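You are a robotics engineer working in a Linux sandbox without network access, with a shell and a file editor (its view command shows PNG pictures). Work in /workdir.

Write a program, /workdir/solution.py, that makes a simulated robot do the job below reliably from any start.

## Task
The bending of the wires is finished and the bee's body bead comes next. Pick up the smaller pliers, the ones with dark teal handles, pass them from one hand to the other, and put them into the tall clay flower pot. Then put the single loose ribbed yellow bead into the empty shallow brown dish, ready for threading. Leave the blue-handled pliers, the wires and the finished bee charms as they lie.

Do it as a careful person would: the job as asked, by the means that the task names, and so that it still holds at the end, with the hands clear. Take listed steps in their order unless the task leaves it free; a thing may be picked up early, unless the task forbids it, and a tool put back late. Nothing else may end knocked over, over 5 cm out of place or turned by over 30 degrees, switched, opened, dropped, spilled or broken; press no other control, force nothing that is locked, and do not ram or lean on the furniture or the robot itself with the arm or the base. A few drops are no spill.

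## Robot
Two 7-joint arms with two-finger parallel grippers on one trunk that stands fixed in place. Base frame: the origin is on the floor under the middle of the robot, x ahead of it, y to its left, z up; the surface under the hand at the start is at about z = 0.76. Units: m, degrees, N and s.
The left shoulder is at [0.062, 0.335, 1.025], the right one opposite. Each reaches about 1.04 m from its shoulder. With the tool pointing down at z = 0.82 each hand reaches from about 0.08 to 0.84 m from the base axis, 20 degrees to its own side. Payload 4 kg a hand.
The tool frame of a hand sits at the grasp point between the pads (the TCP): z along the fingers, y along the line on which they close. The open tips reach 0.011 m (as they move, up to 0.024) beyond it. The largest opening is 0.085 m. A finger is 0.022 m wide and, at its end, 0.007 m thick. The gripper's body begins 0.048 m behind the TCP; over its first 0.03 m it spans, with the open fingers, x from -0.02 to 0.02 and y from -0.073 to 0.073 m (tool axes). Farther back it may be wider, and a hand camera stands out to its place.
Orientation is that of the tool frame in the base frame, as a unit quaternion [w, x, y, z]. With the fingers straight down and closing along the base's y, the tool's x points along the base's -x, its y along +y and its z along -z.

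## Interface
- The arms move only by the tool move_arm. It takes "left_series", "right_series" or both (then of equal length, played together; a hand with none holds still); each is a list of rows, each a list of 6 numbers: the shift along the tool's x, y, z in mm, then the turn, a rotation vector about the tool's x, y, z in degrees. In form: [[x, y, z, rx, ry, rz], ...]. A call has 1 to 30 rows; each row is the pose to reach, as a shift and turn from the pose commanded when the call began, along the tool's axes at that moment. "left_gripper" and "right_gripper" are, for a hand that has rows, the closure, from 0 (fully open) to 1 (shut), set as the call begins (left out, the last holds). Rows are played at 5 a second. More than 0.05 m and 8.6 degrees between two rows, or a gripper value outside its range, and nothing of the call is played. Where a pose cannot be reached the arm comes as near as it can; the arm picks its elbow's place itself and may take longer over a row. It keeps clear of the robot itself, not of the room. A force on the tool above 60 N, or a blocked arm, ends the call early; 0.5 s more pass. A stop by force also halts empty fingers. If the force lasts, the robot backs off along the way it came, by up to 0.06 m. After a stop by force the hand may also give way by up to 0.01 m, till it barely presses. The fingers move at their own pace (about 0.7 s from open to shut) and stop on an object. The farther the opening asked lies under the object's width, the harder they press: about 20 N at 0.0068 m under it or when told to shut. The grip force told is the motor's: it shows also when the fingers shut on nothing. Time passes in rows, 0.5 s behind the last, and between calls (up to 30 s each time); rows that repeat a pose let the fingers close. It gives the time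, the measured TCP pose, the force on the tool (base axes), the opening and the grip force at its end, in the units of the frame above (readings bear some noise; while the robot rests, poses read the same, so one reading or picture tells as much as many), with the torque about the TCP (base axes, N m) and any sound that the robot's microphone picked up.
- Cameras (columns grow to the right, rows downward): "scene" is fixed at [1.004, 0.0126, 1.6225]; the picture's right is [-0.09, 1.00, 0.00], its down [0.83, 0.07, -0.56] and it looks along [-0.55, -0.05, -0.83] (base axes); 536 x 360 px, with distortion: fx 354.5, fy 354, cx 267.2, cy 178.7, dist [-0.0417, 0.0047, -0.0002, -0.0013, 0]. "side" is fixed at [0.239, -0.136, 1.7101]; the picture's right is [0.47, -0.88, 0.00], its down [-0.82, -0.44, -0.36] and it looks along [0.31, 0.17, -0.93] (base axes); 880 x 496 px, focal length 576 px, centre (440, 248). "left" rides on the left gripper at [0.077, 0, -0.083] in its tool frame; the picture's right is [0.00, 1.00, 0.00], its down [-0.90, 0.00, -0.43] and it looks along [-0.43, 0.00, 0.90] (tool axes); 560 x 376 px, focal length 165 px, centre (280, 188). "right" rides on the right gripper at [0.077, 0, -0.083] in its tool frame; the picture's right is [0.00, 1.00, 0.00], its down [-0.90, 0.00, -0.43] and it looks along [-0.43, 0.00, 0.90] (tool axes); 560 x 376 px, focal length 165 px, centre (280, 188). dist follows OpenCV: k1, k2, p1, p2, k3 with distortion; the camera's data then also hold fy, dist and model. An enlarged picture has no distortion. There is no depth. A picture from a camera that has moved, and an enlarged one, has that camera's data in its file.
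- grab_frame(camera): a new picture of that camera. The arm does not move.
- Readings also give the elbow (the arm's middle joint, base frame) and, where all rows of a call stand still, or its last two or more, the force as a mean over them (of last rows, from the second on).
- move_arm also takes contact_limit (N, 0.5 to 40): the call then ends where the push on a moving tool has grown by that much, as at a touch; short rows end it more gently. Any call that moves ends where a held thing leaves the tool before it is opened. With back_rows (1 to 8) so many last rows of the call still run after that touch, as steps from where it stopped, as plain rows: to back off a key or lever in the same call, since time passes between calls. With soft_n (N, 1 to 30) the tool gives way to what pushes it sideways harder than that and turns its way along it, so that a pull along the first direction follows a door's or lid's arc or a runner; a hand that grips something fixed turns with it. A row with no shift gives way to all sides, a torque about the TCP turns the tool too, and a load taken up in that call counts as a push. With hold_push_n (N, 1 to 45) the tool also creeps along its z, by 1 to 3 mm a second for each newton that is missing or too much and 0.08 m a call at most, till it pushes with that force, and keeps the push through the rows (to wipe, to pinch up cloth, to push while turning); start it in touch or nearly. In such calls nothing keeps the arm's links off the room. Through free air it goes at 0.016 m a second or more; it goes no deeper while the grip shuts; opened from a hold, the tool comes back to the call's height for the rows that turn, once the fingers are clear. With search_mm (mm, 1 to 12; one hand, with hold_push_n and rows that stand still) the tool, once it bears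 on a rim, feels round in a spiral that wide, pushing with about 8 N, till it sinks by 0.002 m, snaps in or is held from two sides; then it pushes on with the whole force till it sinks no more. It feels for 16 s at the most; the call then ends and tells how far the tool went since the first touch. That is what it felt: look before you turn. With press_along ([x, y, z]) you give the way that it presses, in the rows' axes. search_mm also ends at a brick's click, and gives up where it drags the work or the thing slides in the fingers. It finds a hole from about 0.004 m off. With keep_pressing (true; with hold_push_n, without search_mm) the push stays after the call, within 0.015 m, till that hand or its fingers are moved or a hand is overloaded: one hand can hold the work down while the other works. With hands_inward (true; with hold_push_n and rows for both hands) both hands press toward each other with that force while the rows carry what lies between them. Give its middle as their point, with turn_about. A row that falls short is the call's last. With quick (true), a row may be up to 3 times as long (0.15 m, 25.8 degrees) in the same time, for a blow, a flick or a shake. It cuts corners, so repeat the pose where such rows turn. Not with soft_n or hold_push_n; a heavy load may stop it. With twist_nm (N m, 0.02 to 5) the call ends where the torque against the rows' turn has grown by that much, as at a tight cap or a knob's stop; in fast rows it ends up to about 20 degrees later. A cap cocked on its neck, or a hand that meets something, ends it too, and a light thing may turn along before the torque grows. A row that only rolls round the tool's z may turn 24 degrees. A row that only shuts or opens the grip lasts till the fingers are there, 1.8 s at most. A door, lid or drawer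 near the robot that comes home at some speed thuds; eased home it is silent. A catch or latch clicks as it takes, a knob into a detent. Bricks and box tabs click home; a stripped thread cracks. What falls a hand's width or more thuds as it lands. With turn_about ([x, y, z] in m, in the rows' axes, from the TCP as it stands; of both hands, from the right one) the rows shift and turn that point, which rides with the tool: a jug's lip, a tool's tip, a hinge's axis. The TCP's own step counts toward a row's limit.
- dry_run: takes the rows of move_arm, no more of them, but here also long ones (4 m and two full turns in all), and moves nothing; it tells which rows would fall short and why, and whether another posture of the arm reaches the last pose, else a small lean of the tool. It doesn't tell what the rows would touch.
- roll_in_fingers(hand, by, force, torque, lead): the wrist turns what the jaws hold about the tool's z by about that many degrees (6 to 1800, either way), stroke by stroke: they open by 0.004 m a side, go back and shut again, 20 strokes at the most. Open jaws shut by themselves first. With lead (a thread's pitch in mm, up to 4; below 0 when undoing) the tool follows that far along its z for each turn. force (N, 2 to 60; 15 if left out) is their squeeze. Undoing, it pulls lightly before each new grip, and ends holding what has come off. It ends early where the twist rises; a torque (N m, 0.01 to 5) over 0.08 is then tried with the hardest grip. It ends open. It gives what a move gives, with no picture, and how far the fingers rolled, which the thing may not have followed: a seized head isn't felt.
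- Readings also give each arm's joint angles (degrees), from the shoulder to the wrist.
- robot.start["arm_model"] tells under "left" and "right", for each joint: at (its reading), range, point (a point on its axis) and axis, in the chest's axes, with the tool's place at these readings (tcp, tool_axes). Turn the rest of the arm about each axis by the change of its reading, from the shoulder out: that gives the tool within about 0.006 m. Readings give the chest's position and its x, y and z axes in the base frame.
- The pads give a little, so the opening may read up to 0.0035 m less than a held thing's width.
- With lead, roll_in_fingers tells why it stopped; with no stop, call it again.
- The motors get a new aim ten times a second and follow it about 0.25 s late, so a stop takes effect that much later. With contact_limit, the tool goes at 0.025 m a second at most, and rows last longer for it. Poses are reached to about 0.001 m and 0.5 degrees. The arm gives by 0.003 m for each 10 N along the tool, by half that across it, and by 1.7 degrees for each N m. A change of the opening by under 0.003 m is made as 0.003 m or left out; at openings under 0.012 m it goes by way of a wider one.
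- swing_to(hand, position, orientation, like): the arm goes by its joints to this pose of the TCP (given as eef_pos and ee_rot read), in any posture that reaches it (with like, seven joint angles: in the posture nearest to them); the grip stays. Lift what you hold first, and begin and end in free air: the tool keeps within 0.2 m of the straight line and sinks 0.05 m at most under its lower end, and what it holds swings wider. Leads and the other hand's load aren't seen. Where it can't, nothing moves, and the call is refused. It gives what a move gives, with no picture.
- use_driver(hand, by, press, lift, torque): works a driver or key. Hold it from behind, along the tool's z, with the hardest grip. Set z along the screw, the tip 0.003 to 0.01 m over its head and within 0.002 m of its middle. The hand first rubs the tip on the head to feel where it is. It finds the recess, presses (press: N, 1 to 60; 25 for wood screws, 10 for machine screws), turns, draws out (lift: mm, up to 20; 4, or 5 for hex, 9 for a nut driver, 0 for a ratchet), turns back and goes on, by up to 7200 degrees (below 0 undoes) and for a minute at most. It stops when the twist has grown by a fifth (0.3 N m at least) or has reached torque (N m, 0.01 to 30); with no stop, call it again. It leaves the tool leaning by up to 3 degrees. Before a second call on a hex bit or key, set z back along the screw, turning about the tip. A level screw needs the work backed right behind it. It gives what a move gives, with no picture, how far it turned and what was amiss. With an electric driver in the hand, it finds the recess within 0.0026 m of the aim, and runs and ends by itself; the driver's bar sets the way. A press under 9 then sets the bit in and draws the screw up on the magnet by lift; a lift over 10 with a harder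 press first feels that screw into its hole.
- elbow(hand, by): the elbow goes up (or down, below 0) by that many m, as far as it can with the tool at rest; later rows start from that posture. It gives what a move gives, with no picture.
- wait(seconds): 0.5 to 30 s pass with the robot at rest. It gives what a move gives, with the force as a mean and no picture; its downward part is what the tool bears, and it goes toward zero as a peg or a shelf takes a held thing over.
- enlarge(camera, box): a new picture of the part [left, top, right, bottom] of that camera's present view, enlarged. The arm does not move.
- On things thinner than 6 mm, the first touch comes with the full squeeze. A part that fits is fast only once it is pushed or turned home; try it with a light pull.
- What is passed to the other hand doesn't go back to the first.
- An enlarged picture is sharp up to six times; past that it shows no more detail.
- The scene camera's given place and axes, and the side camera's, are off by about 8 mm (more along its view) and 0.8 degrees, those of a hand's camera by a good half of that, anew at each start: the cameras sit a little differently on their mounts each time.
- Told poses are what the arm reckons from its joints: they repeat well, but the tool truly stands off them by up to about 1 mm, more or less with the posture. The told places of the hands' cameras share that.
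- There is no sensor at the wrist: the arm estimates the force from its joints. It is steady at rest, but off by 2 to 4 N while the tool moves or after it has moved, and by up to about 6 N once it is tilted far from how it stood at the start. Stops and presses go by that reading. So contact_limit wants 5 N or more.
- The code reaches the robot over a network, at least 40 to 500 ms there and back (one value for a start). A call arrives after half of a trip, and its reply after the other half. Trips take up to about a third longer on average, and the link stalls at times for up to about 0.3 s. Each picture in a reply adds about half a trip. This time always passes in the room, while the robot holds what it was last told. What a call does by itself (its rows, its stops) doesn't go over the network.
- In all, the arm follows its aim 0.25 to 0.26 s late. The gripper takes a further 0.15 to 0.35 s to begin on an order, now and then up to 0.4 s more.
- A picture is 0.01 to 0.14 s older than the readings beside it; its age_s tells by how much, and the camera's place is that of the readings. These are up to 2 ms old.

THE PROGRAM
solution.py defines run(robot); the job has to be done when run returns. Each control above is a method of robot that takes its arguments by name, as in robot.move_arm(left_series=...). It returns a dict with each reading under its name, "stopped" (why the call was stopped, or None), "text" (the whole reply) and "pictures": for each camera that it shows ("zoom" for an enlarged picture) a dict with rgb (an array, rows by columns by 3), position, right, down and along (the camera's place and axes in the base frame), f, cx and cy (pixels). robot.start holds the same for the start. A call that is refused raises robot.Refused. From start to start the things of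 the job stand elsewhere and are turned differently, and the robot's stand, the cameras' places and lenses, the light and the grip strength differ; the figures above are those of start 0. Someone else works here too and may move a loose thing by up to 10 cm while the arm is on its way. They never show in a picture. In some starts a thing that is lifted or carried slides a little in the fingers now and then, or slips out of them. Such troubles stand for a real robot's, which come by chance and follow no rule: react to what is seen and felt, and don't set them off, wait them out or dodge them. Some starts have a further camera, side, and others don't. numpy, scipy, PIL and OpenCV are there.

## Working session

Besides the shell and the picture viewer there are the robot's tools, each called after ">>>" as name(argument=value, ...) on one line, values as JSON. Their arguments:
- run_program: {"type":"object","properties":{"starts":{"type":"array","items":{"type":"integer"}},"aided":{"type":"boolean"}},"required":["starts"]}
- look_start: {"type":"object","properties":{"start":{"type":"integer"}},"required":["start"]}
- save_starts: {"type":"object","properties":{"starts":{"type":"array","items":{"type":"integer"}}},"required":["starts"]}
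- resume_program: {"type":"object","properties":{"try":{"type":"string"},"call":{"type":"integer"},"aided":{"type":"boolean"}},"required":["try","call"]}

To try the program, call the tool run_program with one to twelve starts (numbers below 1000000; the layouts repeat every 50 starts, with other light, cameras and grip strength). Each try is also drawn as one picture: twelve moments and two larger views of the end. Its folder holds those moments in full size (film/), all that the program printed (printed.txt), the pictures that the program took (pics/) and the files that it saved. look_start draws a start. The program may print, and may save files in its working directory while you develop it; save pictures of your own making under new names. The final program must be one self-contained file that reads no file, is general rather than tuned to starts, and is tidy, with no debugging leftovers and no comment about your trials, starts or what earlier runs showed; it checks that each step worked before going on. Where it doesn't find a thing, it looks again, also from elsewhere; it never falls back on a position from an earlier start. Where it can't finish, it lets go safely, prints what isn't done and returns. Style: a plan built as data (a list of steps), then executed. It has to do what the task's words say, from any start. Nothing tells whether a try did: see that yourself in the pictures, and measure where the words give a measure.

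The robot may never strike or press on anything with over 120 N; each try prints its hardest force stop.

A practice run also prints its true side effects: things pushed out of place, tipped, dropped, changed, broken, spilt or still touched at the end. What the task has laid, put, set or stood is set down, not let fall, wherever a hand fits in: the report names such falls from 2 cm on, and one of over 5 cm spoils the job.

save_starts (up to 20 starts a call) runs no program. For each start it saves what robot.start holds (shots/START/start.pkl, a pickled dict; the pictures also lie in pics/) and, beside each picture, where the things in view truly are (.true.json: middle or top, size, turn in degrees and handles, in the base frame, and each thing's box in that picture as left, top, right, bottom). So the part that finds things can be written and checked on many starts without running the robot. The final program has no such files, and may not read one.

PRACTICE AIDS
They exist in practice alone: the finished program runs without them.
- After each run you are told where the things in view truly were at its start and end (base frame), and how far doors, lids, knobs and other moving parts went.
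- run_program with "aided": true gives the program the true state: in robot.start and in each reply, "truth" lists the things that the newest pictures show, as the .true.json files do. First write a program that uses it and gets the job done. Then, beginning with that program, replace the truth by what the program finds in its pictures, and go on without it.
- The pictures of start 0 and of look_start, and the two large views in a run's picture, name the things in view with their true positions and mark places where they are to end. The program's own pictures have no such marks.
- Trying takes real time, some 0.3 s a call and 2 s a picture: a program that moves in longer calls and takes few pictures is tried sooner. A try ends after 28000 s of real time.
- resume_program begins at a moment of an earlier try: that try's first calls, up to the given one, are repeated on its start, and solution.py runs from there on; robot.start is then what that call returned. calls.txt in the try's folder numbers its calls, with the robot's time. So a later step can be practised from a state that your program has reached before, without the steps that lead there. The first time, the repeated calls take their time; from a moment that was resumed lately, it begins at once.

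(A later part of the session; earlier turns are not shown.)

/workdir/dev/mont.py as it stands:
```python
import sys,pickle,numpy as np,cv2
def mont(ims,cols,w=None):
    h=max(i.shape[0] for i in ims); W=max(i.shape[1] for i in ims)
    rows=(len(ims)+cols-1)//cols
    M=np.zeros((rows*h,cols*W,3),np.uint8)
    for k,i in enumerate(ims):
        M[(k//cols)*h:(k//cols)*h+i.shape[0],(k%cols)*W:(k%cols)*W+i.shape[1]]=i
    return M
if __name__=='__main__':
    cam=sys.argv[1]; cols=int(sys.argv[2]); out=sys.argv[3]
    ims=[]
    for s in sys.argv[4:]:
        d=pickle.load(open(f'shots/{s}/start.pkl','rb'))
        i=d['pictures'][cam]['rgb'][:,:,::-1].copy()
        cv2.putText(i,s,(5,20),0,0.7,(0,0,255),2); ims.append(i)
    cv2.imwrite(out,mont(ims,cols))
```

View /tmp/a.png

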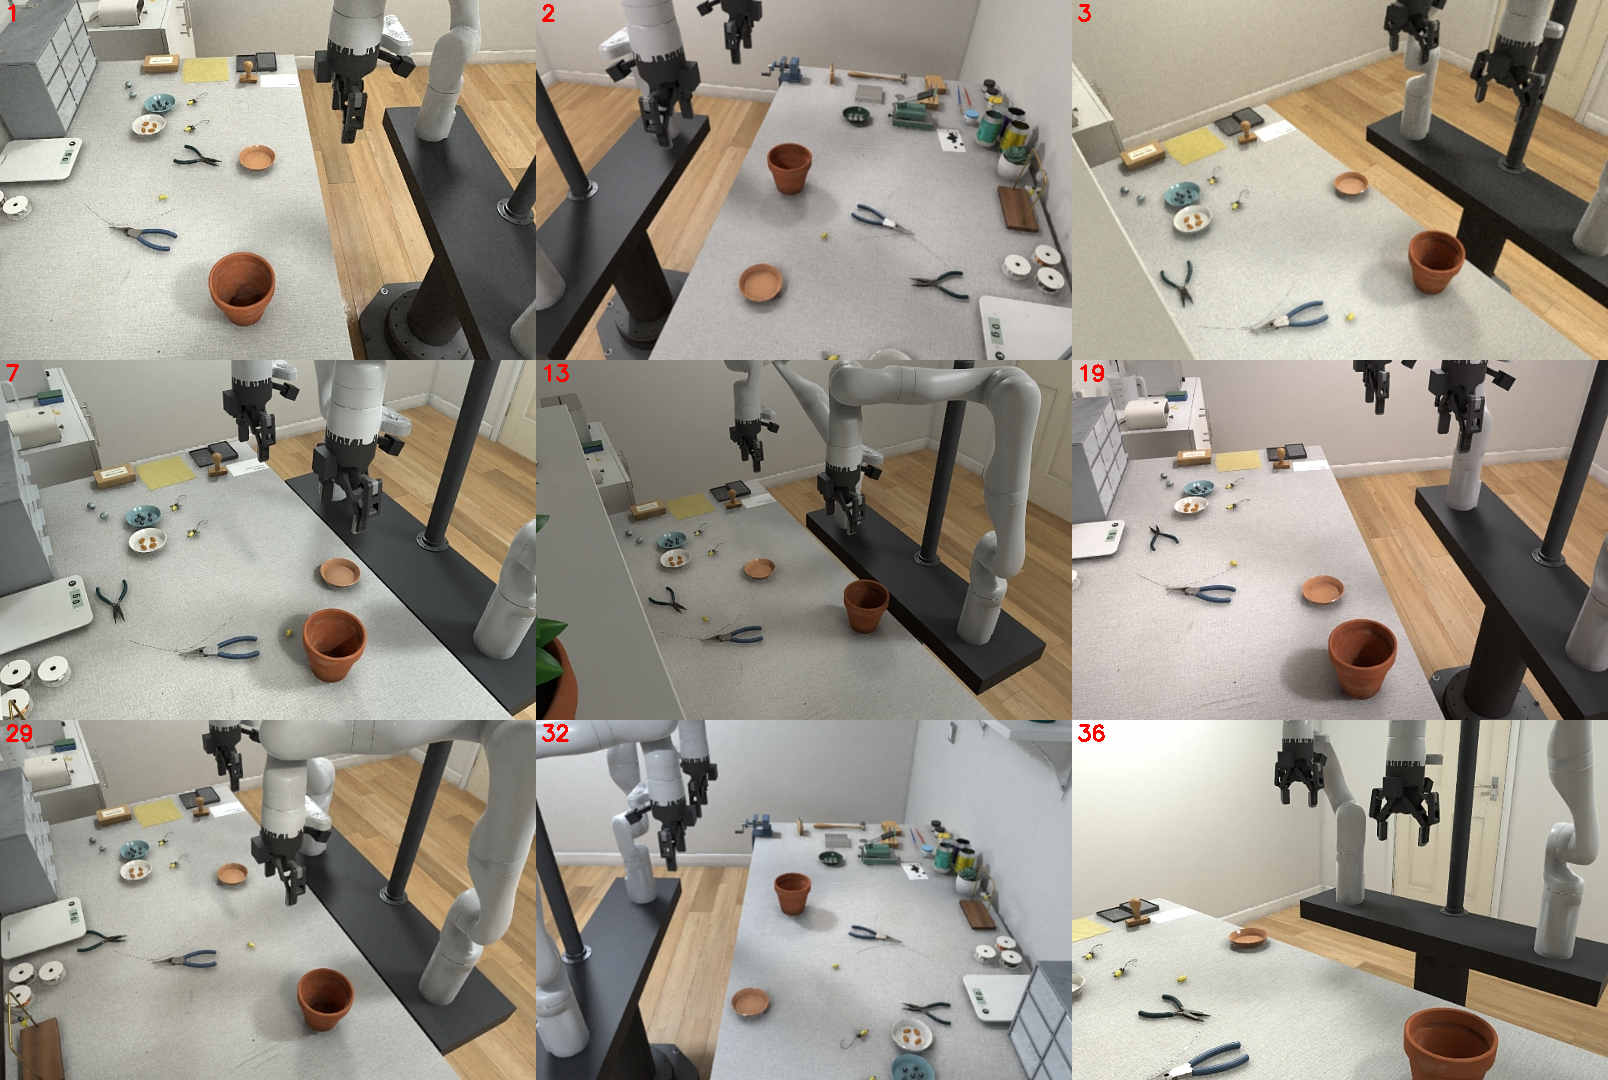

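View /tmp/b.png

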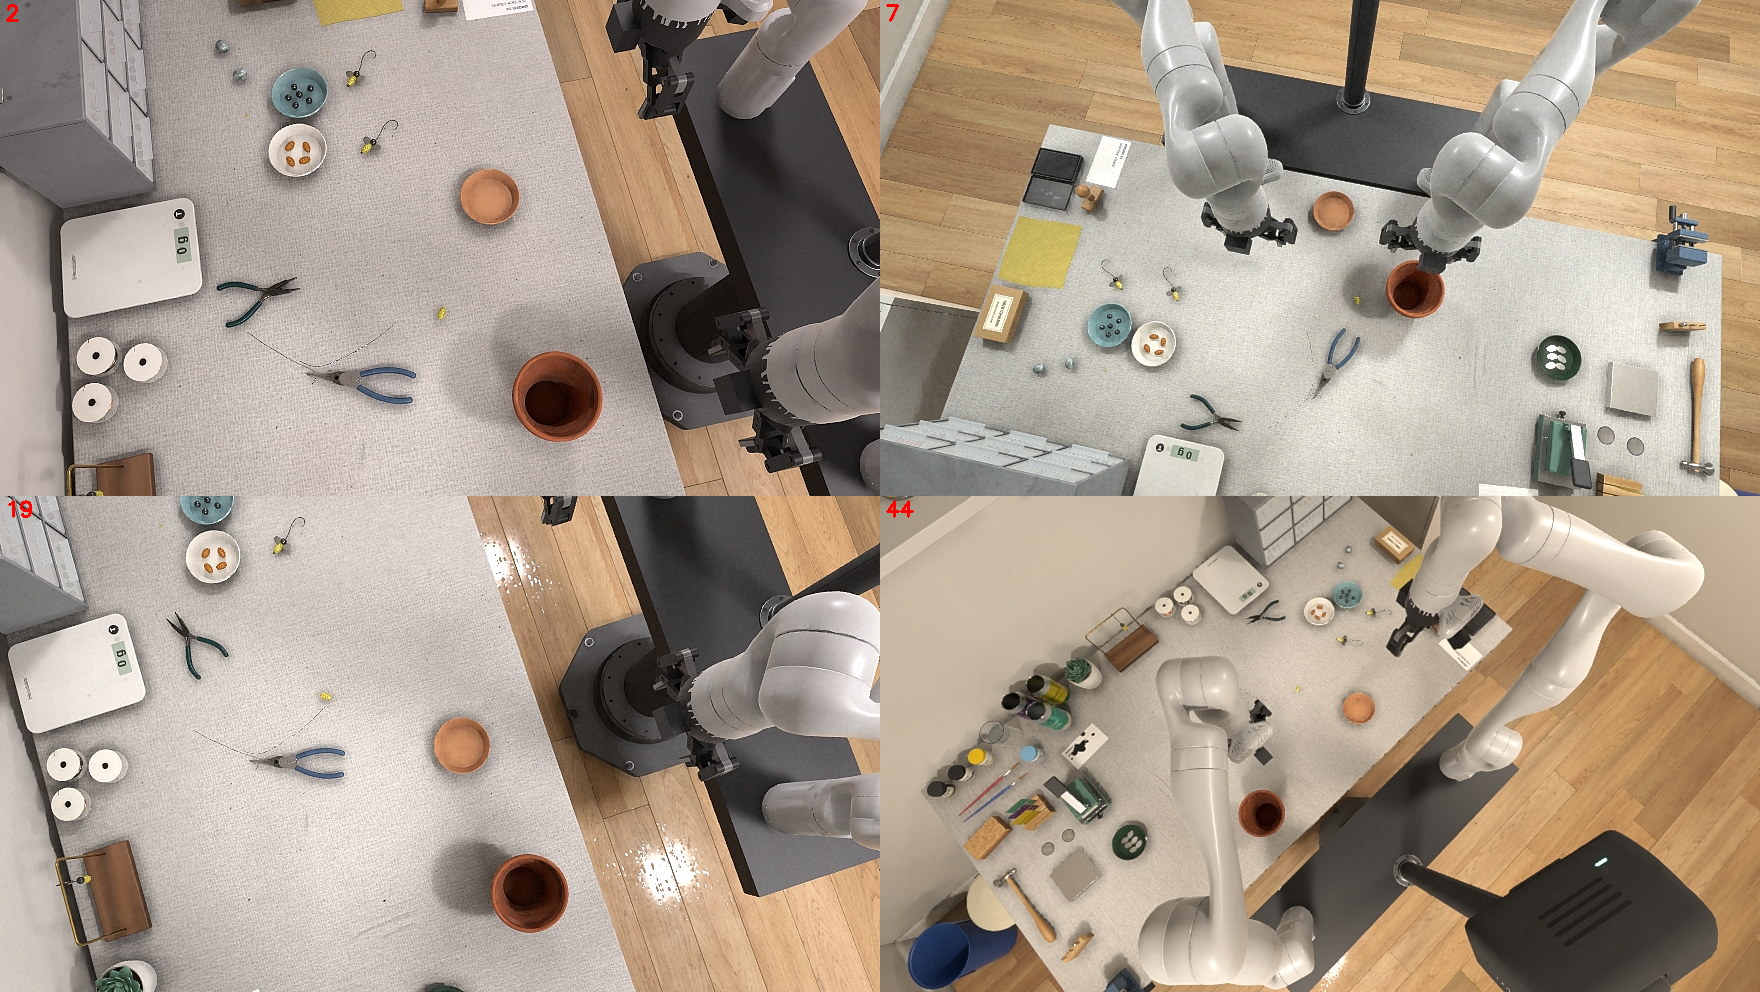

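```bash
cd /workdir; cat > solution.py <<'E'
import numpy as np, time
from scipy.spatial.transform import Rotation as Rot
def R_of(q): return Rot.from_quat([q[1],q[2],q[3],q[0]]).as_matrix()
def run(robot):
    s=robot.start
    print([t['name'] for t in s['truth']] if isinstance(s['truth'],list) else s['truth'])
    T={t['name']:t for t in (s['truth'] if isinstance(s['truth'],list) else s['truth']['things'])}
    print(T)
    st={'r':s}
    def go(hand,p,R,grip=None):
        r=st['r']; p0=np.array(r[hand+'_eef_pos']); R0=R_of(r[hand+'_ee_rot'])
        d=R0.T@(np.array(p)-p0); rv=Rot.from_matrix(R0.T@R).as_rotvec(degrees=True)
        n=int(max(np.linalg.norm(d)/0.04,np.linalg.norm(rv)/7,1))+1
        rows=[list(d*1000*k/n)+list(rv*k/n) for k in range(1,n+1)]
        kw={hand+'_series':rows}
        if grip is not None: kw[hand+'_gripper']=grip
        st['r']=robot.move_arm(**kw); print(st['r']['text'], list(st['r']['pictures']), [k for k in st['r']])
    D=np.diag([-1.,1,-1])
    c=np.array(T['round nose pliers']['centre'])
    go('right',[c[0],c[1],0.86],D)
    r=robot.grab_frame(camera='right'); print(r['text'],list(r))
    r=robot.enlarge(camera='right',box=[180,130,380,270]); print(r['text'],{k:v for k,v in r['pictures']['zoom'].items() if k!='rgb'},r['pictures']['zoom']['rgb'].shape)
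    c=np.array(T['ribbed bead']['centre'])
    go('right',[c[0],c[1],0.84],D)
    r=robot.enlarge(camera='right',box=[230,150,330,250]);print(r['pictures']['zoom']['rgb'].shape)
    c=np.array(T['bead dish']['centre'])
    go('right',[c[0],c[1],0.86],D)
    r=robot.enlarge(camera='right',box=[180,130,380,270])
    go('right',[0.4,-0.3,1.0],D)
    c=np.array(T['clay plant pot']['centre'])
    go('left',[c[0]+0.03,c[1],0.95],D)
    r=robot.enlarge(camera='left',box=[160,80,400,280])
    go('left',[0.4,0.3,1.1],D,1)
    r=robot.enlarge(camera='scene',box=[180,160,360,280]); print({k:v for k,v in r['pictures']['zoom'].items() if k!='rgb'},r['pictures']['zoom']['rgb'].shape)
    r=robot.enlarge(camera='side',box=[500,140,640,270]); print(r['pictures']['zoom']['rgb'].shape)
    print(robot.dry_run(right_series=[[-600,0,200,0,0,0]])['text'])
E
```

```text
(no output)
```

>>> run_program(starts=[0], aided=true)

```text
start 0: the program ran to its end; ended at 23 s after 14 calls; force stops 0; side effects: none; picture: runs/004_start0/film.png
truly, at the start (base frame, m): round nose pliers middle [0.714, -0.126, 0.764], turned -131.0 degrees; clay plant pot middle [0.56, 0.066, 0.816], turned 176.0 degrees; ribbed bead middle [0.81, -0.057, 0.766], turned -143.0 degrees; bead dish middle [0.51, -0.166, 0.771], turned 108.0 degrees
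truly, at the end (base frame, m): round nose pliers middle [0.714, -0.126, 0.764], turned -131.0 degrees; clay plant pot middle [0.56, 0.066, 0.816], turned 176.0 degrees; ribbed bead middle [0.81, -0.057, 0.766], turned -143.0 degrees; bead dish middle [0.51, -0.166, 0.771], turned 108.0 degrees; order card middle [0.45, -0.568, 0.76], turned -2.0 degrees; rubber stamp middle [0.555, -0.572, 0.799], turned -10.0 degrees; bee charm middle [0.719, -0.327, 0.765], turned -55.0 degrees; stock drawer middle [0.596, -0.35, 0.633], slid to 0.0 (shut 0.0, open 0.32); bee charm middle [0.726, -0.469, 0.765], turned -42.0 degrees; pliers handle middle [0.742, -0.141, 0.764], turned to 22.6 degrees (shut 0.0, open 23.0)
truly, parts that move: pliers handle turns from 0 (shut) to 23 (open) degrees: 22.6 at the start, 22.6 to 22.6 on the way, 22.6 at the end; pliers handle turns from 0 (shut) to 34 (open) degrees: 0 at the start, 0 to 0 on the way, 0 at the end; pliers handle turns from 0 (shut) to 23 (open) degrees: 22.6 at the start, 22.6 to 22.6 on the way, 22.6 at the end; stock drawer slides from 0 (shut) to 320 (open) mm: 0 at the start, 0 to 0 on the way, 0 at the end
0.4018, -0.299, 1.001]
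right_ee_rot: [-0.003, -0.001, 1.0, -0.002]
right_contact_force: [0.8, -0.6, 0.5]
right_moment: [0.19, 0.19, -0.17]
right_opening: 0.0853
right_finger_force: 0.0
right_joint angles: [-52.0, 38.0, -93.0, 104.9, 38.5, 80.6, 130.5]
right_elbow: [0.207, -0.5379, 1.3601]
left joints allow a turn about the tool's z of: [30.0, -360.0]
chest position: [-0.0002, 0.0001, 1.0248]
chest axes: [[1.0, 0.0, 0.0], [0.0, 1.0, 0.0], [0.0, 0.0, 1.0]] [] ['stopped', 'text', 't', 'left_eef_pos', 'left_ee_rot', 'left_contact_force', 'left_moment', 'left_opening', 'left_finger_force', 'left_joint angles', 'left_elbow', 'right_eef_pos', 'right_ee_rot', 'right_contact_force', 'right_moment', 'right_opening', 'right_finger_force', 'right_joint angles', 'right_elbow', "left joints allow a turn about the tool's z of", 'chest position', 'chest axes', 'truth', 'pictures']
t: 20.7
left_eef_pos: [0.3994, 0.2994, 1.0988]
left_ee_rot: [0.002, 0.001, 1.0, 0.0]
left_contact_force: [-1.4, -1.4, 0.6]
left_moment: [0.18, -0.34, 0.05]
left_opening: 0.0
left_finger_force: 15.7
left_joint angles: [2.7, 3.8, -2.5, 92.8, 0.2, 83.2, 175.0]
left_elbow: [0.0879, 0.3342, 1.445]
right_eef_pos: [0.4019, -0.299, 1.001]
right_ee_rot: [-0.003, -0.001, 1.0, -0.002]
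right_contact_force: [-0.3, 0.1, 0.1]
right_moment: [0.13, 0.05, -0.15]
right_opening: 0.0853
right_finger_force: 0.1
right_joint angles: [-52.0, 38.1, -93.0, 104.9, 38.5, 80.6, 130.5]
right_elbow: [0.207, -0.5379, 1.3601]
left joints allow a turn about the tool's z of: [0.0, -350.0]
chest position: [-0.0002, 0.0001, 1.0248]
chest axes: [[1.0, 0.0, 0.0], [0.0, 1.0, 0.0], [0.0, 0.0, 1.0]] [] ['stopped', 'text', 't', 'left_eef_pos', 'left_ee_rot', 'left_contact_force', 'left_moment', 'left_opening', 'left_finger_force', 'left_joint angles', 'left_elbow', 'right_eef_pos', 'right_ee_rot', 'right_contact_force', 'right_moment', 'right_opening', 'right_finger_force', 'right_joint angles', 'right_elbow', "left joints allow a turn about the tool's z of", 'chest position', 'chest axes', 'truth', 'pictures']
{'position': array([1.004 , 0.0126, 1.6225]), 'right': array([-0.0859,  0.9963,  0.    ]), 'down': array([ 0.8285,  0.0714, -0.5554]), 'along': array([-0.5533, -0.0477, -0.8316]), 'f': 1047.0, 'cx': 259.1, 'cy': 55.5, 'age_s': 0.034} (357, 536, 3)
(496, 880, 3)
right hand would fall short: row 1 (row 1: joint 4, 7 at its end (1 is at the shoulder); short by 0.239 m and 0.0 degrees; no clear posture reaches the last pose from here)
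```

```bash
cd /workdir; ls -R runs | head -70; cat runs/004_start0/calls.txt; head -c 3500 runs/004_start0/printed.txt | cut -c1-900
```

```text
runs:
004_start0

runs/004_start0:
calls.txt
film
film.png
pics
printed.txt
solution.py

runs/004_start0/film:
00_0s.png
01_0s.png
02_7s.png
03_7s.png
04_7s.png
05_14s.png
06_14s.png
07_21s.png
08_21s.png
09_21s.png
10_23s.png
11_23s.png

runs/004_start0/pics:
000_left.json
000_left.png
000_right.json
000_right.png
000_scene.json
000_scene.png
000_side.json
000_side.png
002_right.json
002_right.png
003_zoom.json
003_zoom.png
006_zoom.json
006_zoom.png
008_zoom.json
008_zoom.png
012_zoom.json
012_zoom.png
015_zoom.json
015_zoom.png
016_zoom.json
016_zoom.png
1 3.2 s move_arm
2 3.7 s grab_frame
3 4.4 s enlarge
4 6.9 s move_arm
5 7.3 s enlarge
6 10.8 s move_arm
7 11.3 s enlarge
8 13.7 s move_arm
9 16.5 s move_arm
10 16.9 s enlarge
11 20.7 s move_arm
12 21.2 s enlarge
13 21.9 s enlarge
14 22.6 s dry_run
['round nose pliers', 'clay plant pot', 'ribbed bead', 'bead dish']
{'round nose pliers': {'name': 'round nose pliers', 'centre': [0.714, -0.126, 0.764], 'size': [0.134, 0.032, 0.01], 'yaw': -131.0, 'tilt': 1, 'foot_top_z': [0.759, 0.77], 'handles': [[0.745, -0.103, 0.765]]}, 'clay plant pot': {'name': 'clay plant pot', 'centre': [0.56, 0.066, 0.816], 'size': [0.124, 0.124, 0.112], 'yaw': 176.0, 'tilt': 0, 'foot_top_z': [0.76, 0.872]}, 'ribbed bead': {'name': 'ribbed bead', 'centre': [0.81, -0.057, 0.766], 'size': [0.02, 0.011, 0.011], 'yaw': -143.0, 'tilt': 0, 'foot_top_z': [0.76, 0.771]}, 'bead dish': {'name': 'bead dish', 'centre': [0.51, -0.166, 0.771], 'size': [0.1, 0.1, 0.021], 'yaw': 108.0, 'tilt': 0, 'foot_top_z': [0.76, 0.781]}}
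t: 3.2
left_eef_pos: [0.3482, 0.1417, 1.1753]
left_ee_rot: [0.0, 0.001, 1.0, 0.0]
left_contact_force: [0.4, 0.5, 0.6]
left_moment: [-0.03, 0.07, 0.16]
left_opening: 0.0853
left_finger_force: 0.1
left_joint angles: [27.5, 4.6, -6.1, 78.1, 0.5, 97.3, 146.6]
left_elbow: [0.0921, 0.32, 1.4439]
right_eef_pos: [0.7143, -0.1251, 0.8598]
right_ee_rot: [-0.002, 0.0, 1.0, -0.001]
right_contact_force: [0.4, 0.5, 0.0]
right_moment: [-0.06, -0.08, 0.07]
right_opening: 0.0853
right_finger_force: 0.0
right_joint angles: [5.4, 71.1, -58.2, 33.6, 53.4, 89.9, 146.6]
right_elbow: [0.4549, -0.3011, 1.166]
right joints allow a turn about the tool's z of: [340.0, -30.0]
chest position: [-0.0002, 0.0001, 1.0248]
chest axes: [[1.0, 0.0, 0.0], [0.0, 1.0, 0.0], [0.0, 0.0, 1.0]] [] ['stopped', 'text', 't', 'left_eef_pos', 'left_ee_rot', 'left_contact_force', 'left_moment', 'left_opening', 'left_finger_force', 'left_joint angles', 'left_elbow', 'right_eef_pos', 'right_ee_rot', 'right_contact_force', 'right_moment', 'right_opening', 'right_finger_force', 'right_joint angles', 'right_elbow', "right joints allow a turn about the tool's z of", 'chest position', 'chest axes', 'truth', 'pictures']
taken ['stopped', 'text', 'taken', 'truth', 'pictures']
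2.69 times; it has an f, cx and cy of its own {'position': array([ 0.6372, -0.1262,  0.9431]), 'right': array([ 2.4e-03,  1.0e+00, -9.0e-04]), 'down': array([ 0.9023, -0.0018,  0.4311]), 'along': array([ 0.4311, -0.0019, -0.9023]), 'f': 442.2, 'cx': 280.0, 'cy': 155.8, 'age_s': 0.034} (376, 560, 3)
t: 6.9
left_eef_pos: [0.3483, 0.1417, 1.1752]
left_ee_rot: [0.0, 0.001, 1.0, 0.0]
left_contact_force: [-0.2, 0.3, 0.7]
left_moment: [0.0, -0.02, 0.17]
left_opening: 0.0853
left_finger_force: 0.1
left_joint angles: [27.5, 4.6, -6.1, 78.1, 0.5, 97.3, 146.6]
left_elbow: [0.0921, 0.32, 1.4439]
right_eef_pos: [0.747, -0.1024, 0.853]
right_ee_rot: [0.002, 0.001, 1.0, 0.001]
right_contact_force: [0.7, -0.2, -0.6]
right_moment: [0.13, 0.22, 0.04]
right_opening: 0.0853
right_finger_force: 0.0
right_joint angles: [17.5, 79.2, -55.4, 3.2, 54.9, 98.6, 159.8]
right_elbow: [0.456, -0.2139, 1.108]
right hand out of reach, approached as far as the arm can: row 2 (row 2: joint 4 at its end (1 is at the shoulder); short by 0.038 m and 0.0 degrees)
right joints allow a turn about the tool's z of: [330.0, -10.0]
chest position: [-0.0002, 0.0001, 1.0248]
chest axes: [[1.0, 0.0, 0.0], [0.0, 1.0, 0.0], [0.0, 0.0, 1.0]] [] ['stopped', 'text', 't', 'left_eef_pos', 'left_ee_rot', 'left_contact_force', 'left_moment', 'left_opening', 'left_finger_force', 'left_joint angles', 'left_elbow', 'right_eef_pos', 'right_ee_rot', 'right_contact_force', 'right_moment', 'right_opening', 'right_finger_force', 'right_joint angles', 'r
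```

View /workdir/runs/004_start0/film.png

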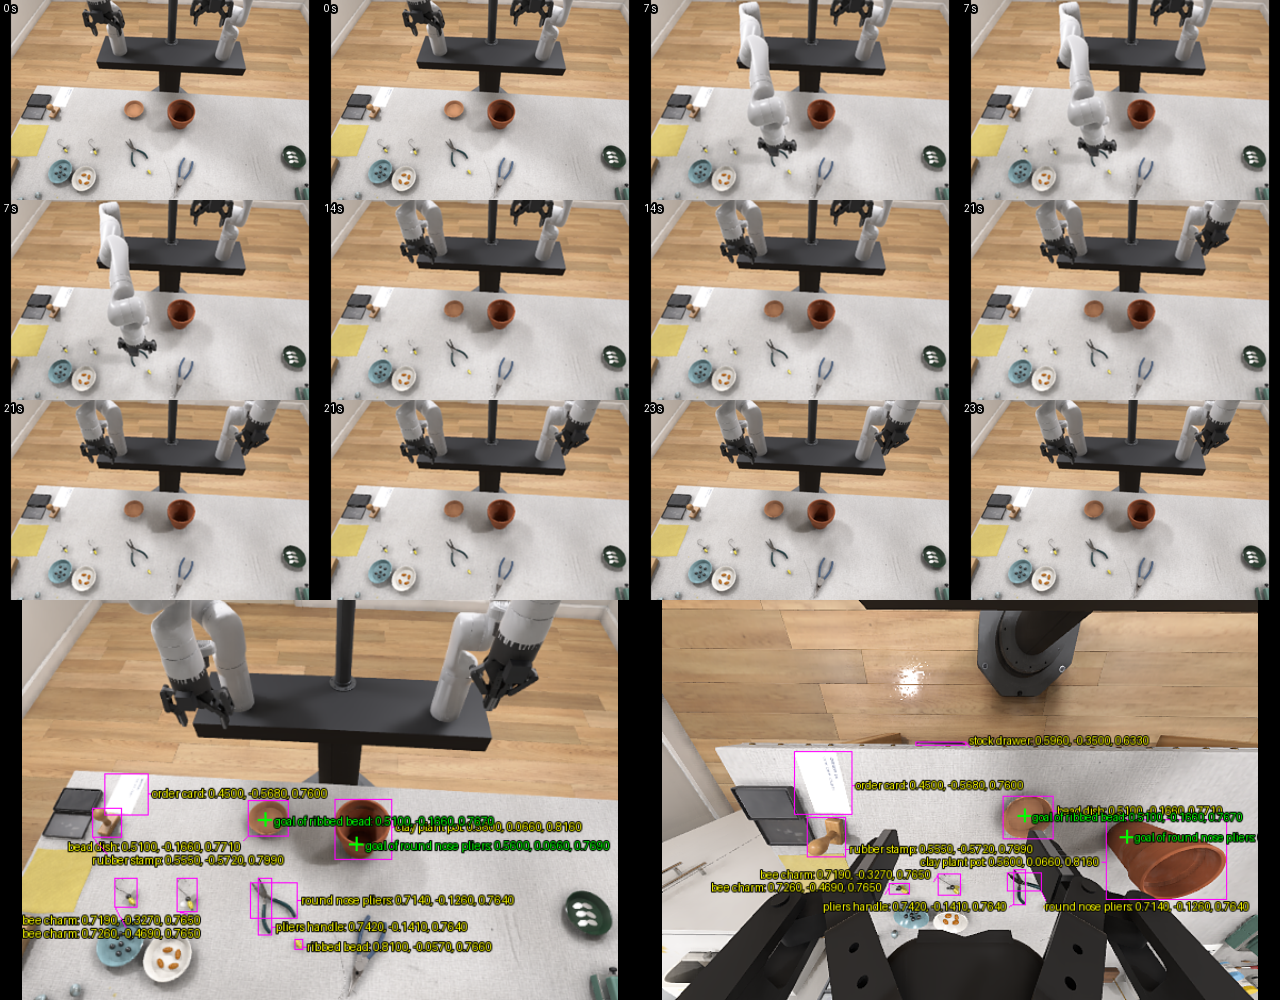

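```bash
cd /workdir; python3 - <<'E'
import cv2,sys
sys.path.insert(0,'dev')
from mont import mont
p='runs/004_start0/pics/'
ims=[cv2.imread(p+n+'.png') for n in ['002_right','003_zoom','006_zoom','008_zoom','012_zoom','015_zoom']]
cv2.imwrite('/tmp/a.png',mont(ims,3))
E
```

```text
(no output)
```

View /tmp/a.png

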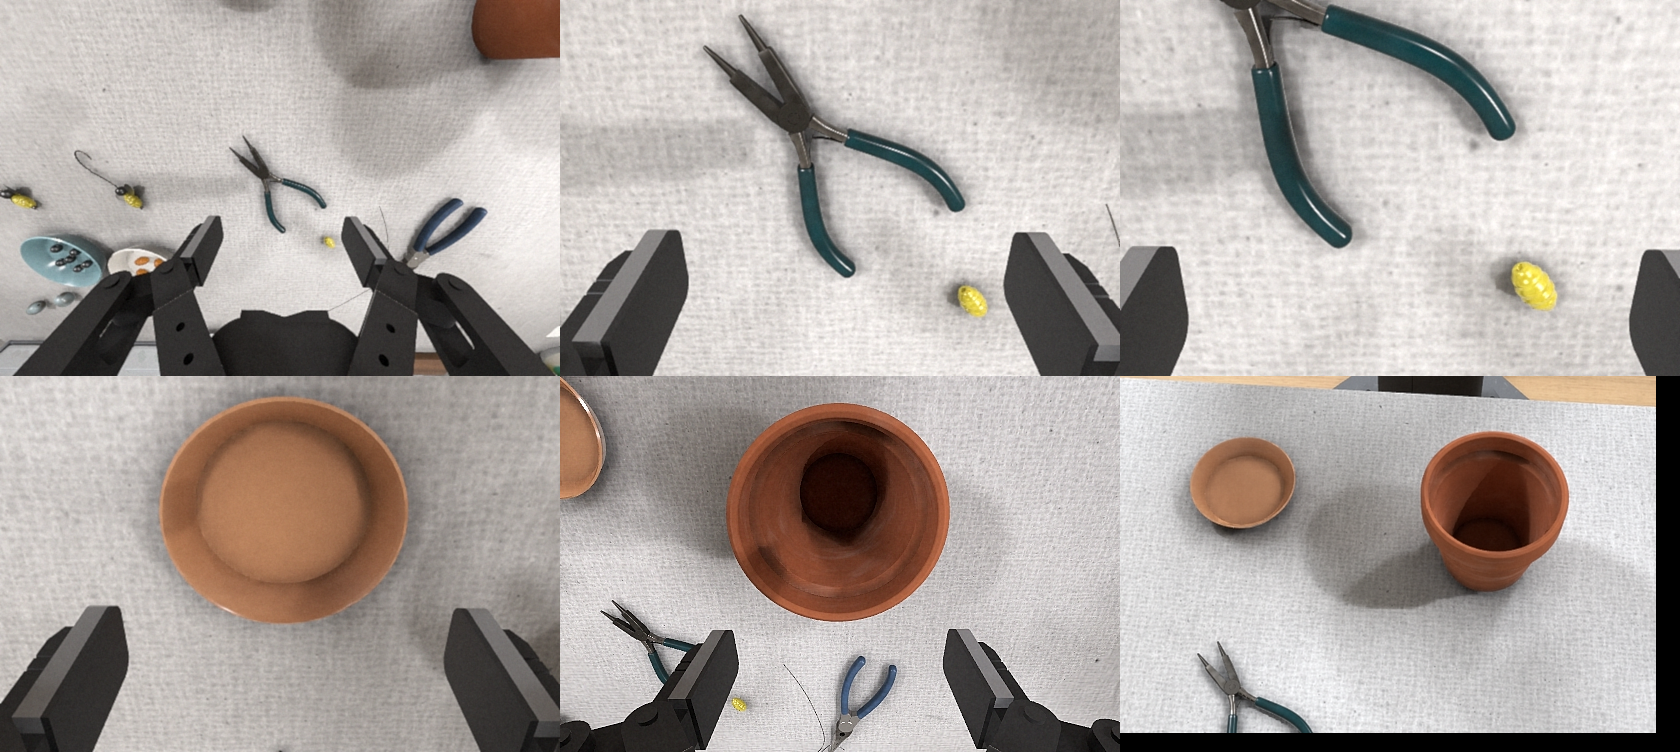

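View /workdir/runs/004_start0/pics/016_zoom.png

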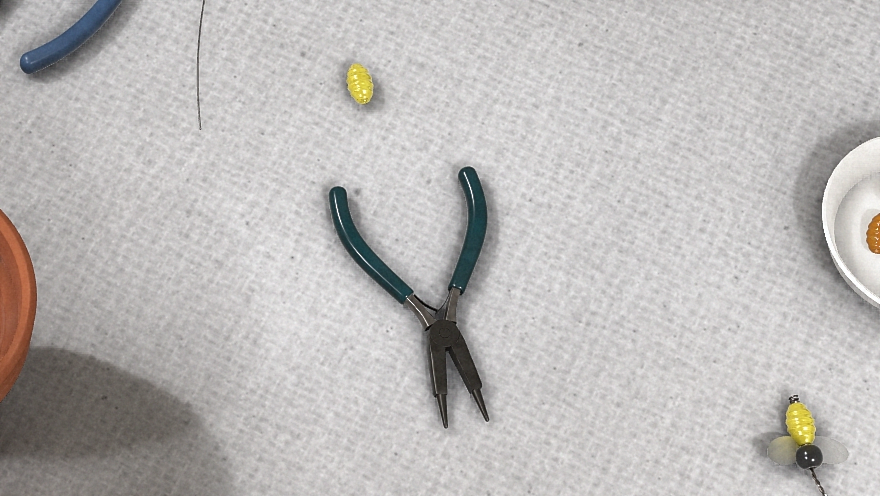

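```bash
cd /workdir; cat > dev/util.py <<'E'
import cv2,json,numpy as np,pickle
def load(path):
    c=json.load(open(path+'.json')); c={k:(np.array(v) if isinstance(v,list) else v) for k,v in c.items()}
    c['rgb']=cv2.imread(path+'.png')[:,:,::-1].copy(); return c
def project(c,P):
    d=np.asarray(P)-c['position']; z=d@c['along']; x=d@c['right']/z; y=d@c['down']/z
    if c.get('dist') is not None:
        k1,k2,p1,p2,k3=c['dist']; r2=x*x+y*y; k=1+k1*r2+k2*r2**2+k3*r2**3
        x,y=x*k+2*p1*x*y+p2*(r2+2*x*x),y*k+p1*(r2+2*y*y)+2*p2*x*y
    return np.stack([c['cx']+c['f']*x,c['cy']+c.get('fy',c['f'])*y],-1)
def rect(c,o,ex,ey,w,h,res):
    u,v=np.meshgrid((np.arange(w)-w/2)*res,(np.arange(h)-h/2)*res)
    P=np.asarray(o)+u[...,None]*np.asarray(ex)+v[...,None]*np.asarray(ey)
    m=project(c,P).astype(np.float32)-0.5
    return cv2.remap(c['rgb'],m[...,0],m[...,1],cv2.INTER_CUBIC)
def grid(im,res,step=0.01):
    im=im.copy(); h,w=im.shape[:2]; n=step/res
    ov=im.copy()
    for k in range(-30,31):
        x=int(round(w/2+k*n)); y=int(round(h/2+k*n))
        cv2.line(ov,(x,0),(x,h),(255,0,0) if k else (255,255,0),1); cv2.line(ov,(0,y),(w,y),(255,0,0) if k else (255,255,0),1)
    return cv2.addWeighted(im,0.7,ov,0.3,0)
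E
python3 - <<'E'
import sys; sys.path.insert(0,'dev')
from util import *
from mont import mont
ims=[]
a=np.radians(-131-11.3)
ex=np.array([np.cos(a),np.sin(a),0]); ey=np.array([np.sin(a),-np.cos(a),0])
for n in ['003_zoom','016_zoom']:
    c=load('runs/004_start0/pics/'+n)
    ims.append(grid(rect(c,[0.714,-0.126,0.765],ex,ey,900,600,0.0002),0.0002)[:,:,::-1])
cv2.imwrite('/tmp/a.png',mont(ims,2))
E
```

```text
(no output)
```

View /tmp/a.png

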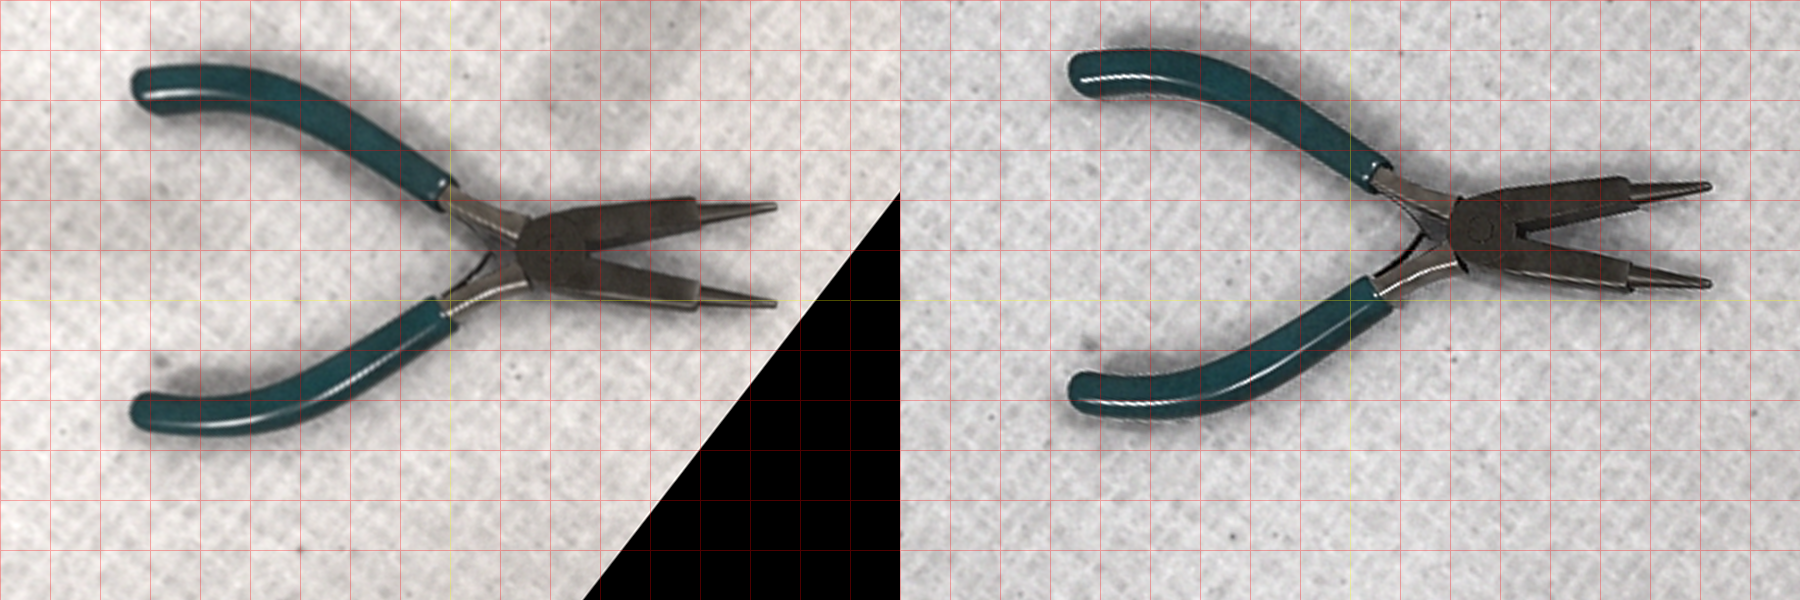

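```bash
cd /workdir; cat > dev/base.py <<'E'
import numpy as np, time
from scipy.spatial.transform import Rotation as Rot
def R_of(q): return Rot.from_quat([q[1],q[2],q[3],q[0]]).as_matrix()
def q_of(R):
    x,y,z,w=Rot.from_matrix(R).as_quat(); return [float(w),float(x),float(y),float(z)]
def frame(z,x):
    z=np.array(z,float); z/=np.linalg.norm(z); x=np.array(x,float); x-=z*(x@z); x/=np.linalg.norm(x)
    return np.stack([x,np.cross(z,x),z],1)
class B:
    def __init__(s,robot): s.robot=robot; s.r=robot.start
    def pose(s,h): return np.array(s.r[h+'_eef_pos']),R_of(s.r[h+'_ee_rot'])
    def rep(s,h,tag=''):
        r=s.r; print(tag,h,r['t'],r[h+'_eef_pos'],r[h+'_ee_rot'],'F',r[h+'_contact_force'],'o',r[h+'_opening'],r[h+'_finger_force'],r[h+'_joint angles'],r['stopped'],[l for l in r['text'].split('\n') if not l.startswith(('left_','right_','chest','t:')) and 'joints allow' not in l])
    def go(s,hand,p,R=None,grip=None,step=0.04,hold=0,tag='',**kw):
        p0,R0=s.pose(hand)
        if R is None: R=R0
        if p is None: p=p0
        d=R0.T@(np.array(p)-p0); rv=Rot.from_matrix(R0.T@R).as_rotvec(degrees=True)
        n=min(int(max(np.linalg.norm(d)/step,np.linalg.norm(rv)/7.5))+1,30-hold)
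        rows=[[float(v) for v in list(d*1000*k/n)+list(rv*k/n)] for k in list(range(1,n+1))+[n]*hold]
        kw[hand+'_series']=rows
        if grip is not None: kw[hand+'_gripper']=grip
        s.r=s.robot.move_arm(**kw); s.rep(hand,tag); return s.r
    def swing(s,hand,p,R,like=None):
        kw={} if like is None else {'like':[float(v) for v in like]}
        s.r=s.robot.swing_to(hand=hand,position=[float(v) for v in p],orientation=q_of(R),**kw); s.rep(hand,'swing')
E
cat dev/base.py > solution.py; cat >> solution.py <<'E'
def run(robot):
    b=B(robot)
    D=frame([0,0,-1],[1,0,0])
    b.swing('right',[0.5,-0.3,1.0],D)
    # reach of the finger tips against the opening
    for g in (0,0.3,0.5,0.65,0.8,1.0):
        b.go('right',[0.52,-0.33,0.795],D,g,hold=3)
        b.go('right',[0.52,-0.33,0.765],D,step=0.002,contact_limit=6,tag='touch')
    b.go('right',[0.5,-0.15,1.0],frame([0,0,-1],[1,0,0]),0.65)
    b.swing('left',[0.5,0.12,1.04],frame([0,-1,0],[0,0,1]))
    robot.enlarge(camera='left',box=[170,30,390,230])
    b.go('right',[0.5,-0.15,1.0],frame([0,0,-1],[0,-1,0]),0.65)
    robot.enlarge(camera='left',box=[170,30,390,230])
    b.go('right',None,None,0,hold=4)
    robot.enlarge(camera='left',box=[170,30,390,230])
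    robot.enlarge(camera='right',box=[160,190,400,350])
    robot.enlarge(camera='left',box=[160,190,400,350])
    robot.grab_frame(camera='scene')
    # how near may the hands come
    b.go('right',[0.5,-0.15,1.0],frame([0,0,-1],[0,-1,0]),0.85)
    b.go('left',[0.5,0.0,0.98],frame([0,-1,0],[1,0,0]),0.55)
    for y in (-0.06,-0.08,-0.09,-0.10,-0.11):
        b.go('left',[0.52,y,0.98],frame([0,-1,0],[1,0,0]),contact_limit=8)
    robot.enlarge(camera='scene',box=[140,20,340,200])
E
```

```text
(no output)
```

>>> run_program(starts=[0], aided=true)

```text
start 0: the program ran to its end; ended at 72 s after 31 calls; force stops 0; side effects: none; picture: runs/005_start0/film.png
truly, at the start (base frame, m): round nose pliers middle [0.714, -0.126, 0.764], turned -131.0 degrees; clay plant pot middle [0.56, 0.066, 0.816], turned 176.0 degrees; ribbed bead middle [0.81, -0.057, 0.766], turned -143.0 degrees; bead dish middle [0.51, -0.166, 0.771], turned 108.0 degrees
truly, at the end (base frame, m): round nose pliers middle [0.714, -0.126, 0.764], turned -131.0 degrees; clay plant pot middle [0.56, 0.066, 0.816], turned 176.0 degrees; ribbed bead middle [0.81, -0.057, 0.766], turned -143.0 degrees; bead dish middle [0.51, -0.166, 0.771], turned 108.0 degrees; pliers handle middle [0.742, -0.141, 0.764], turned to 22.6 degrees (shut 0.0, open 23.0); bee charm middle [0.719, -0.327, 0.765], turned -55.0 degrees; long nose pliers middle [0.821, 0.073, 0.765], turned -20.0 degrees; curved wire middle [0.833, 0.03, 0.76]; pliers handle middle [0.816, 0.096, 0.765], turned to 0.0 degrees (shut 0.0, open 34.0); stock drawer middle [0.596, -0.35, 0.633], slid to 0.0 (shut 0.0, open 0.32); amber bead middle [0.852, -0.308, 0.77], turned 10.0 degrees; amber bead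 middle [0.845, -0.332, 0.77], turned -78.0 degrees
truly, parts that move: pliers handle turns from 0 (shut) to 23 (open) degrees: 22.6 at the start, 22.6 to 22.6 on the way, 22.6 at the end; stock drawer slides from 0 (shut) to 320 (open) mm: 0 at the start, 0 to 0 on the way, 0 at the end; pliers handle turns from 0 (shut) to 23 (open) degrees: 22.6 at the start, 22.6 to 22.6 on the way, 22.6 at the end; pliers handle turns from 0 (shut) to 34 (open) degrees: 0 at the start, 0 to 0 on the way, 0 at the end
 as far along as the tool got ["stopped in row 9 (right hand): the force on the tool changed by as much as was asked; the commanded pose now lies on the row's line, as far along as the tool got"]
 right 34.8 [0.5198, -0.3292, 0.7952] [0.0, 1.0, -0.001, 0.0] F [0.5, -0.1, -0.2] o 0.0 14.4 [15.6, 40.5, 23.7, 103.4, -23.4, 41.1, 20.8] None []
touch right 37.6 [0.5202, -0.3301, 0.7837] [0.0, 1.0, -0.001, 0.0] F [0.3, 0.0, 0.4] o 0.0 13.9 [14.9, 41.7, 22.9, 103.6, -24.0, 39.6, 21.4] stopped in row 9 (right hand): the force on the tool changed by as much as was asked; the commanded pose now lies on the row's line, as far along as the tool got ["stopped in row 9 (right hand): the force on the tool changed by as much as was asked; the commanded pose now lies on the row's line, as far along as the tool got"]
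 right 40.9 [0.4993, -0.1504, 0.9991] [0.001, 1.0, 0.003, -0.001] F [-0.3, 0.2, -0.2] o 0.0299 0.0 [41.5, 26.1, 29.9, 84.2, -13.2, 73.3, -9.9] None []
swing left 45.3 [0.5002, 0.1205, 1.0403] [0.5, 0.5, -0.5, 0.5] F [-2.8, -1.0, 0.5] o 0.0853 0.1 [-45.4, 61.6, -54.3, 104.7, -53.3, 58.6, 136.2] None []
 right 49.6 [0.5, -0.1505, 1.0004] [-0.001, 0.708, -0.707, 0.001] F [-1.2, -0.2, 0.3] o 0.0299 0.1 [53.7, 30.3, 51.4, 84.6, -24.0, 76.4, -90.5] None []
 right 52.9 [0.5001, -0.1506, 1.0005] [0.001, -0.707, 0.707, -0.001] F [-1.1, -0.2, 0.1] o 0.0853 0.2 [53.7, 30.3, 51.4, 84.6, -24.0, 76.4, -90.6] None []
 right 58.3 [0.5004, -0.1498, 0.9997] [0.002, 0.707, -0.707, -0.002] F [0.2, -0.4, 0.0] o 0.0125 0.0 [53.4, 30.6, 51.2, 84.2, -24.1, 76.9, -90.6] None []
 left 62.0 [0.5001, -0.0002, 0.9795] [0.707, 0.707, 0.001, 0.001] F [-3.1, -0.6, -0.3] o 0.0387 0.1 [-24.8, 64.1, -43.1, 106.6, -74.2, 54.9, 67.0] None []
 left 65.5 [0.5192, -0.0602, 0.9803] [0.707, 0.707, 0.001, -0.001] F [-2.7, -0.2, -0.5] o 0.0387 0.1 [-17.5, 65.9, -44.9, 101.3, -78.5, 51.0, 66.6] None []
 left 67.2 [0.5197, -0.0801, 0.9802] [0.707, 0.707, 0.001, -0.001] F [-2.0, -0.1, 0.6] o 0.0387 0.1 [-15.3, 66.5, -45.6, 100.4, -80.4, 49.5, 67.5] None []
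 left 68.7 [0.5203, -0.09, 0.9794] [0.706, 0.708, -0.002, 0.003] F [-3.8, -1.3, -0.1] o 0.0387 0.0 [-14.2, 66.8, -45.9, 99.7, -81.1, 48.7, 68.2] None []
 left 70.1 [0.5198, -0.0998, 0.9799] [0.707, 0.707, 0.0, 0.0] F [-2.9, -2.4, -0.3] o 0.0387 0.0 [-13.1, 67.1, -46.3, 99.4, -82.1, 48.1, 68.3] None []
 left 71.5 [0.5199, -0.1101, 0.9807] [0.707, 0.707, -0.001, -0.001] F [-2.6, -0.5, -0.6] o 0.0387 0.1 [-11.9, 67.2, -46.6, 98.8, -83.0, 47.3, 68.5] None []
```

```bash
cd /workdir; grep touch runs/005_start0/printed.txt | cut -c1-150; ls runs/005_start0/pics; python3 - <<'E'
import cv2,sys,glob
sys.path.insert(0,'dev')
from mont import mont
fs=[f for f in sorted(glob.glob('runs/005_start0/pics/*zoom.png'))]
cv2.imwrite('/tmp/a.png',mont([cv2.imread(f) for f in fs],3))
E
```

```text
touch right 14.2 [0.5202, -0.3309, 0.7705] [0.0, 1.0, -0.001, 0.002] F [-0.2, -1.2, 1.1] o 0.0853 0.5 [14.9, 43.2, 23.1, 104.1, -26.1, 37.8, 23.4] sto
touch right 19.1 [0.5205, -0.3292, 0.7787] [0.0, 1.0, -0.001, 0.0] F [-0.5, -0.8, 1.4] o 0.0593 0.1 [15.3, 42.4, 23.5, 103.7, -25.2, 39.1, 22.4] stopp
touch right 23.9 [0.5201, -0.3303, 0.782] [0.0, 1.0, 0.004, 0.0] F [0.7, 0.3, 2.2] o 0.0424 0.0 [15.1, 42.0, 23.3, 103.6, -24.6, 39.5, 22.4] stopped i
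touch right 28.5 [0.5203, -0.3301, 0.7832] [0.0, 1.0, -0.001, -0.001] F [0.4, 0.0, 0.4] o 0.0291 0.0 [15.1, 41.8, 23.3, 103.6, -24.4, 39.6, 21.8] stop
touch right 33.0 [0.5195, -0.3302, 0.7837] [0.0, 1.0, -0.001, 0.0] F [-0.2, 0.3, 0.9] o 0.0172 0.1 [15.0, 41.7, 23.1, 103.7, -24.2, 39.6, 21.6] stoppe
touch right 37.6 [0.5202, -0.3301, 0.7837] [0.0, 1.0, -0.001, 0.0] F [0.3, 0.0, 0.4] o 0.0 13.9 [14.9, 41.7, 22.9, 103.6, -24.0, 39.6, 21.4] stopped i
000_left.json
000_left.png
000_right.json
000_right.png
000_scene.json
000_scene.png
000_side.json
000_side.png
022_zoom.json
022_zoom.png
025_zoom.json
025_zoom.png
027_zoom.json
027_zoom.png
028_zoom.json
028_zoom.png
029_zoom.json
029_zoom.png
031_scene.json
031_scene.png
041_zoom.json
041_zoom.png
```

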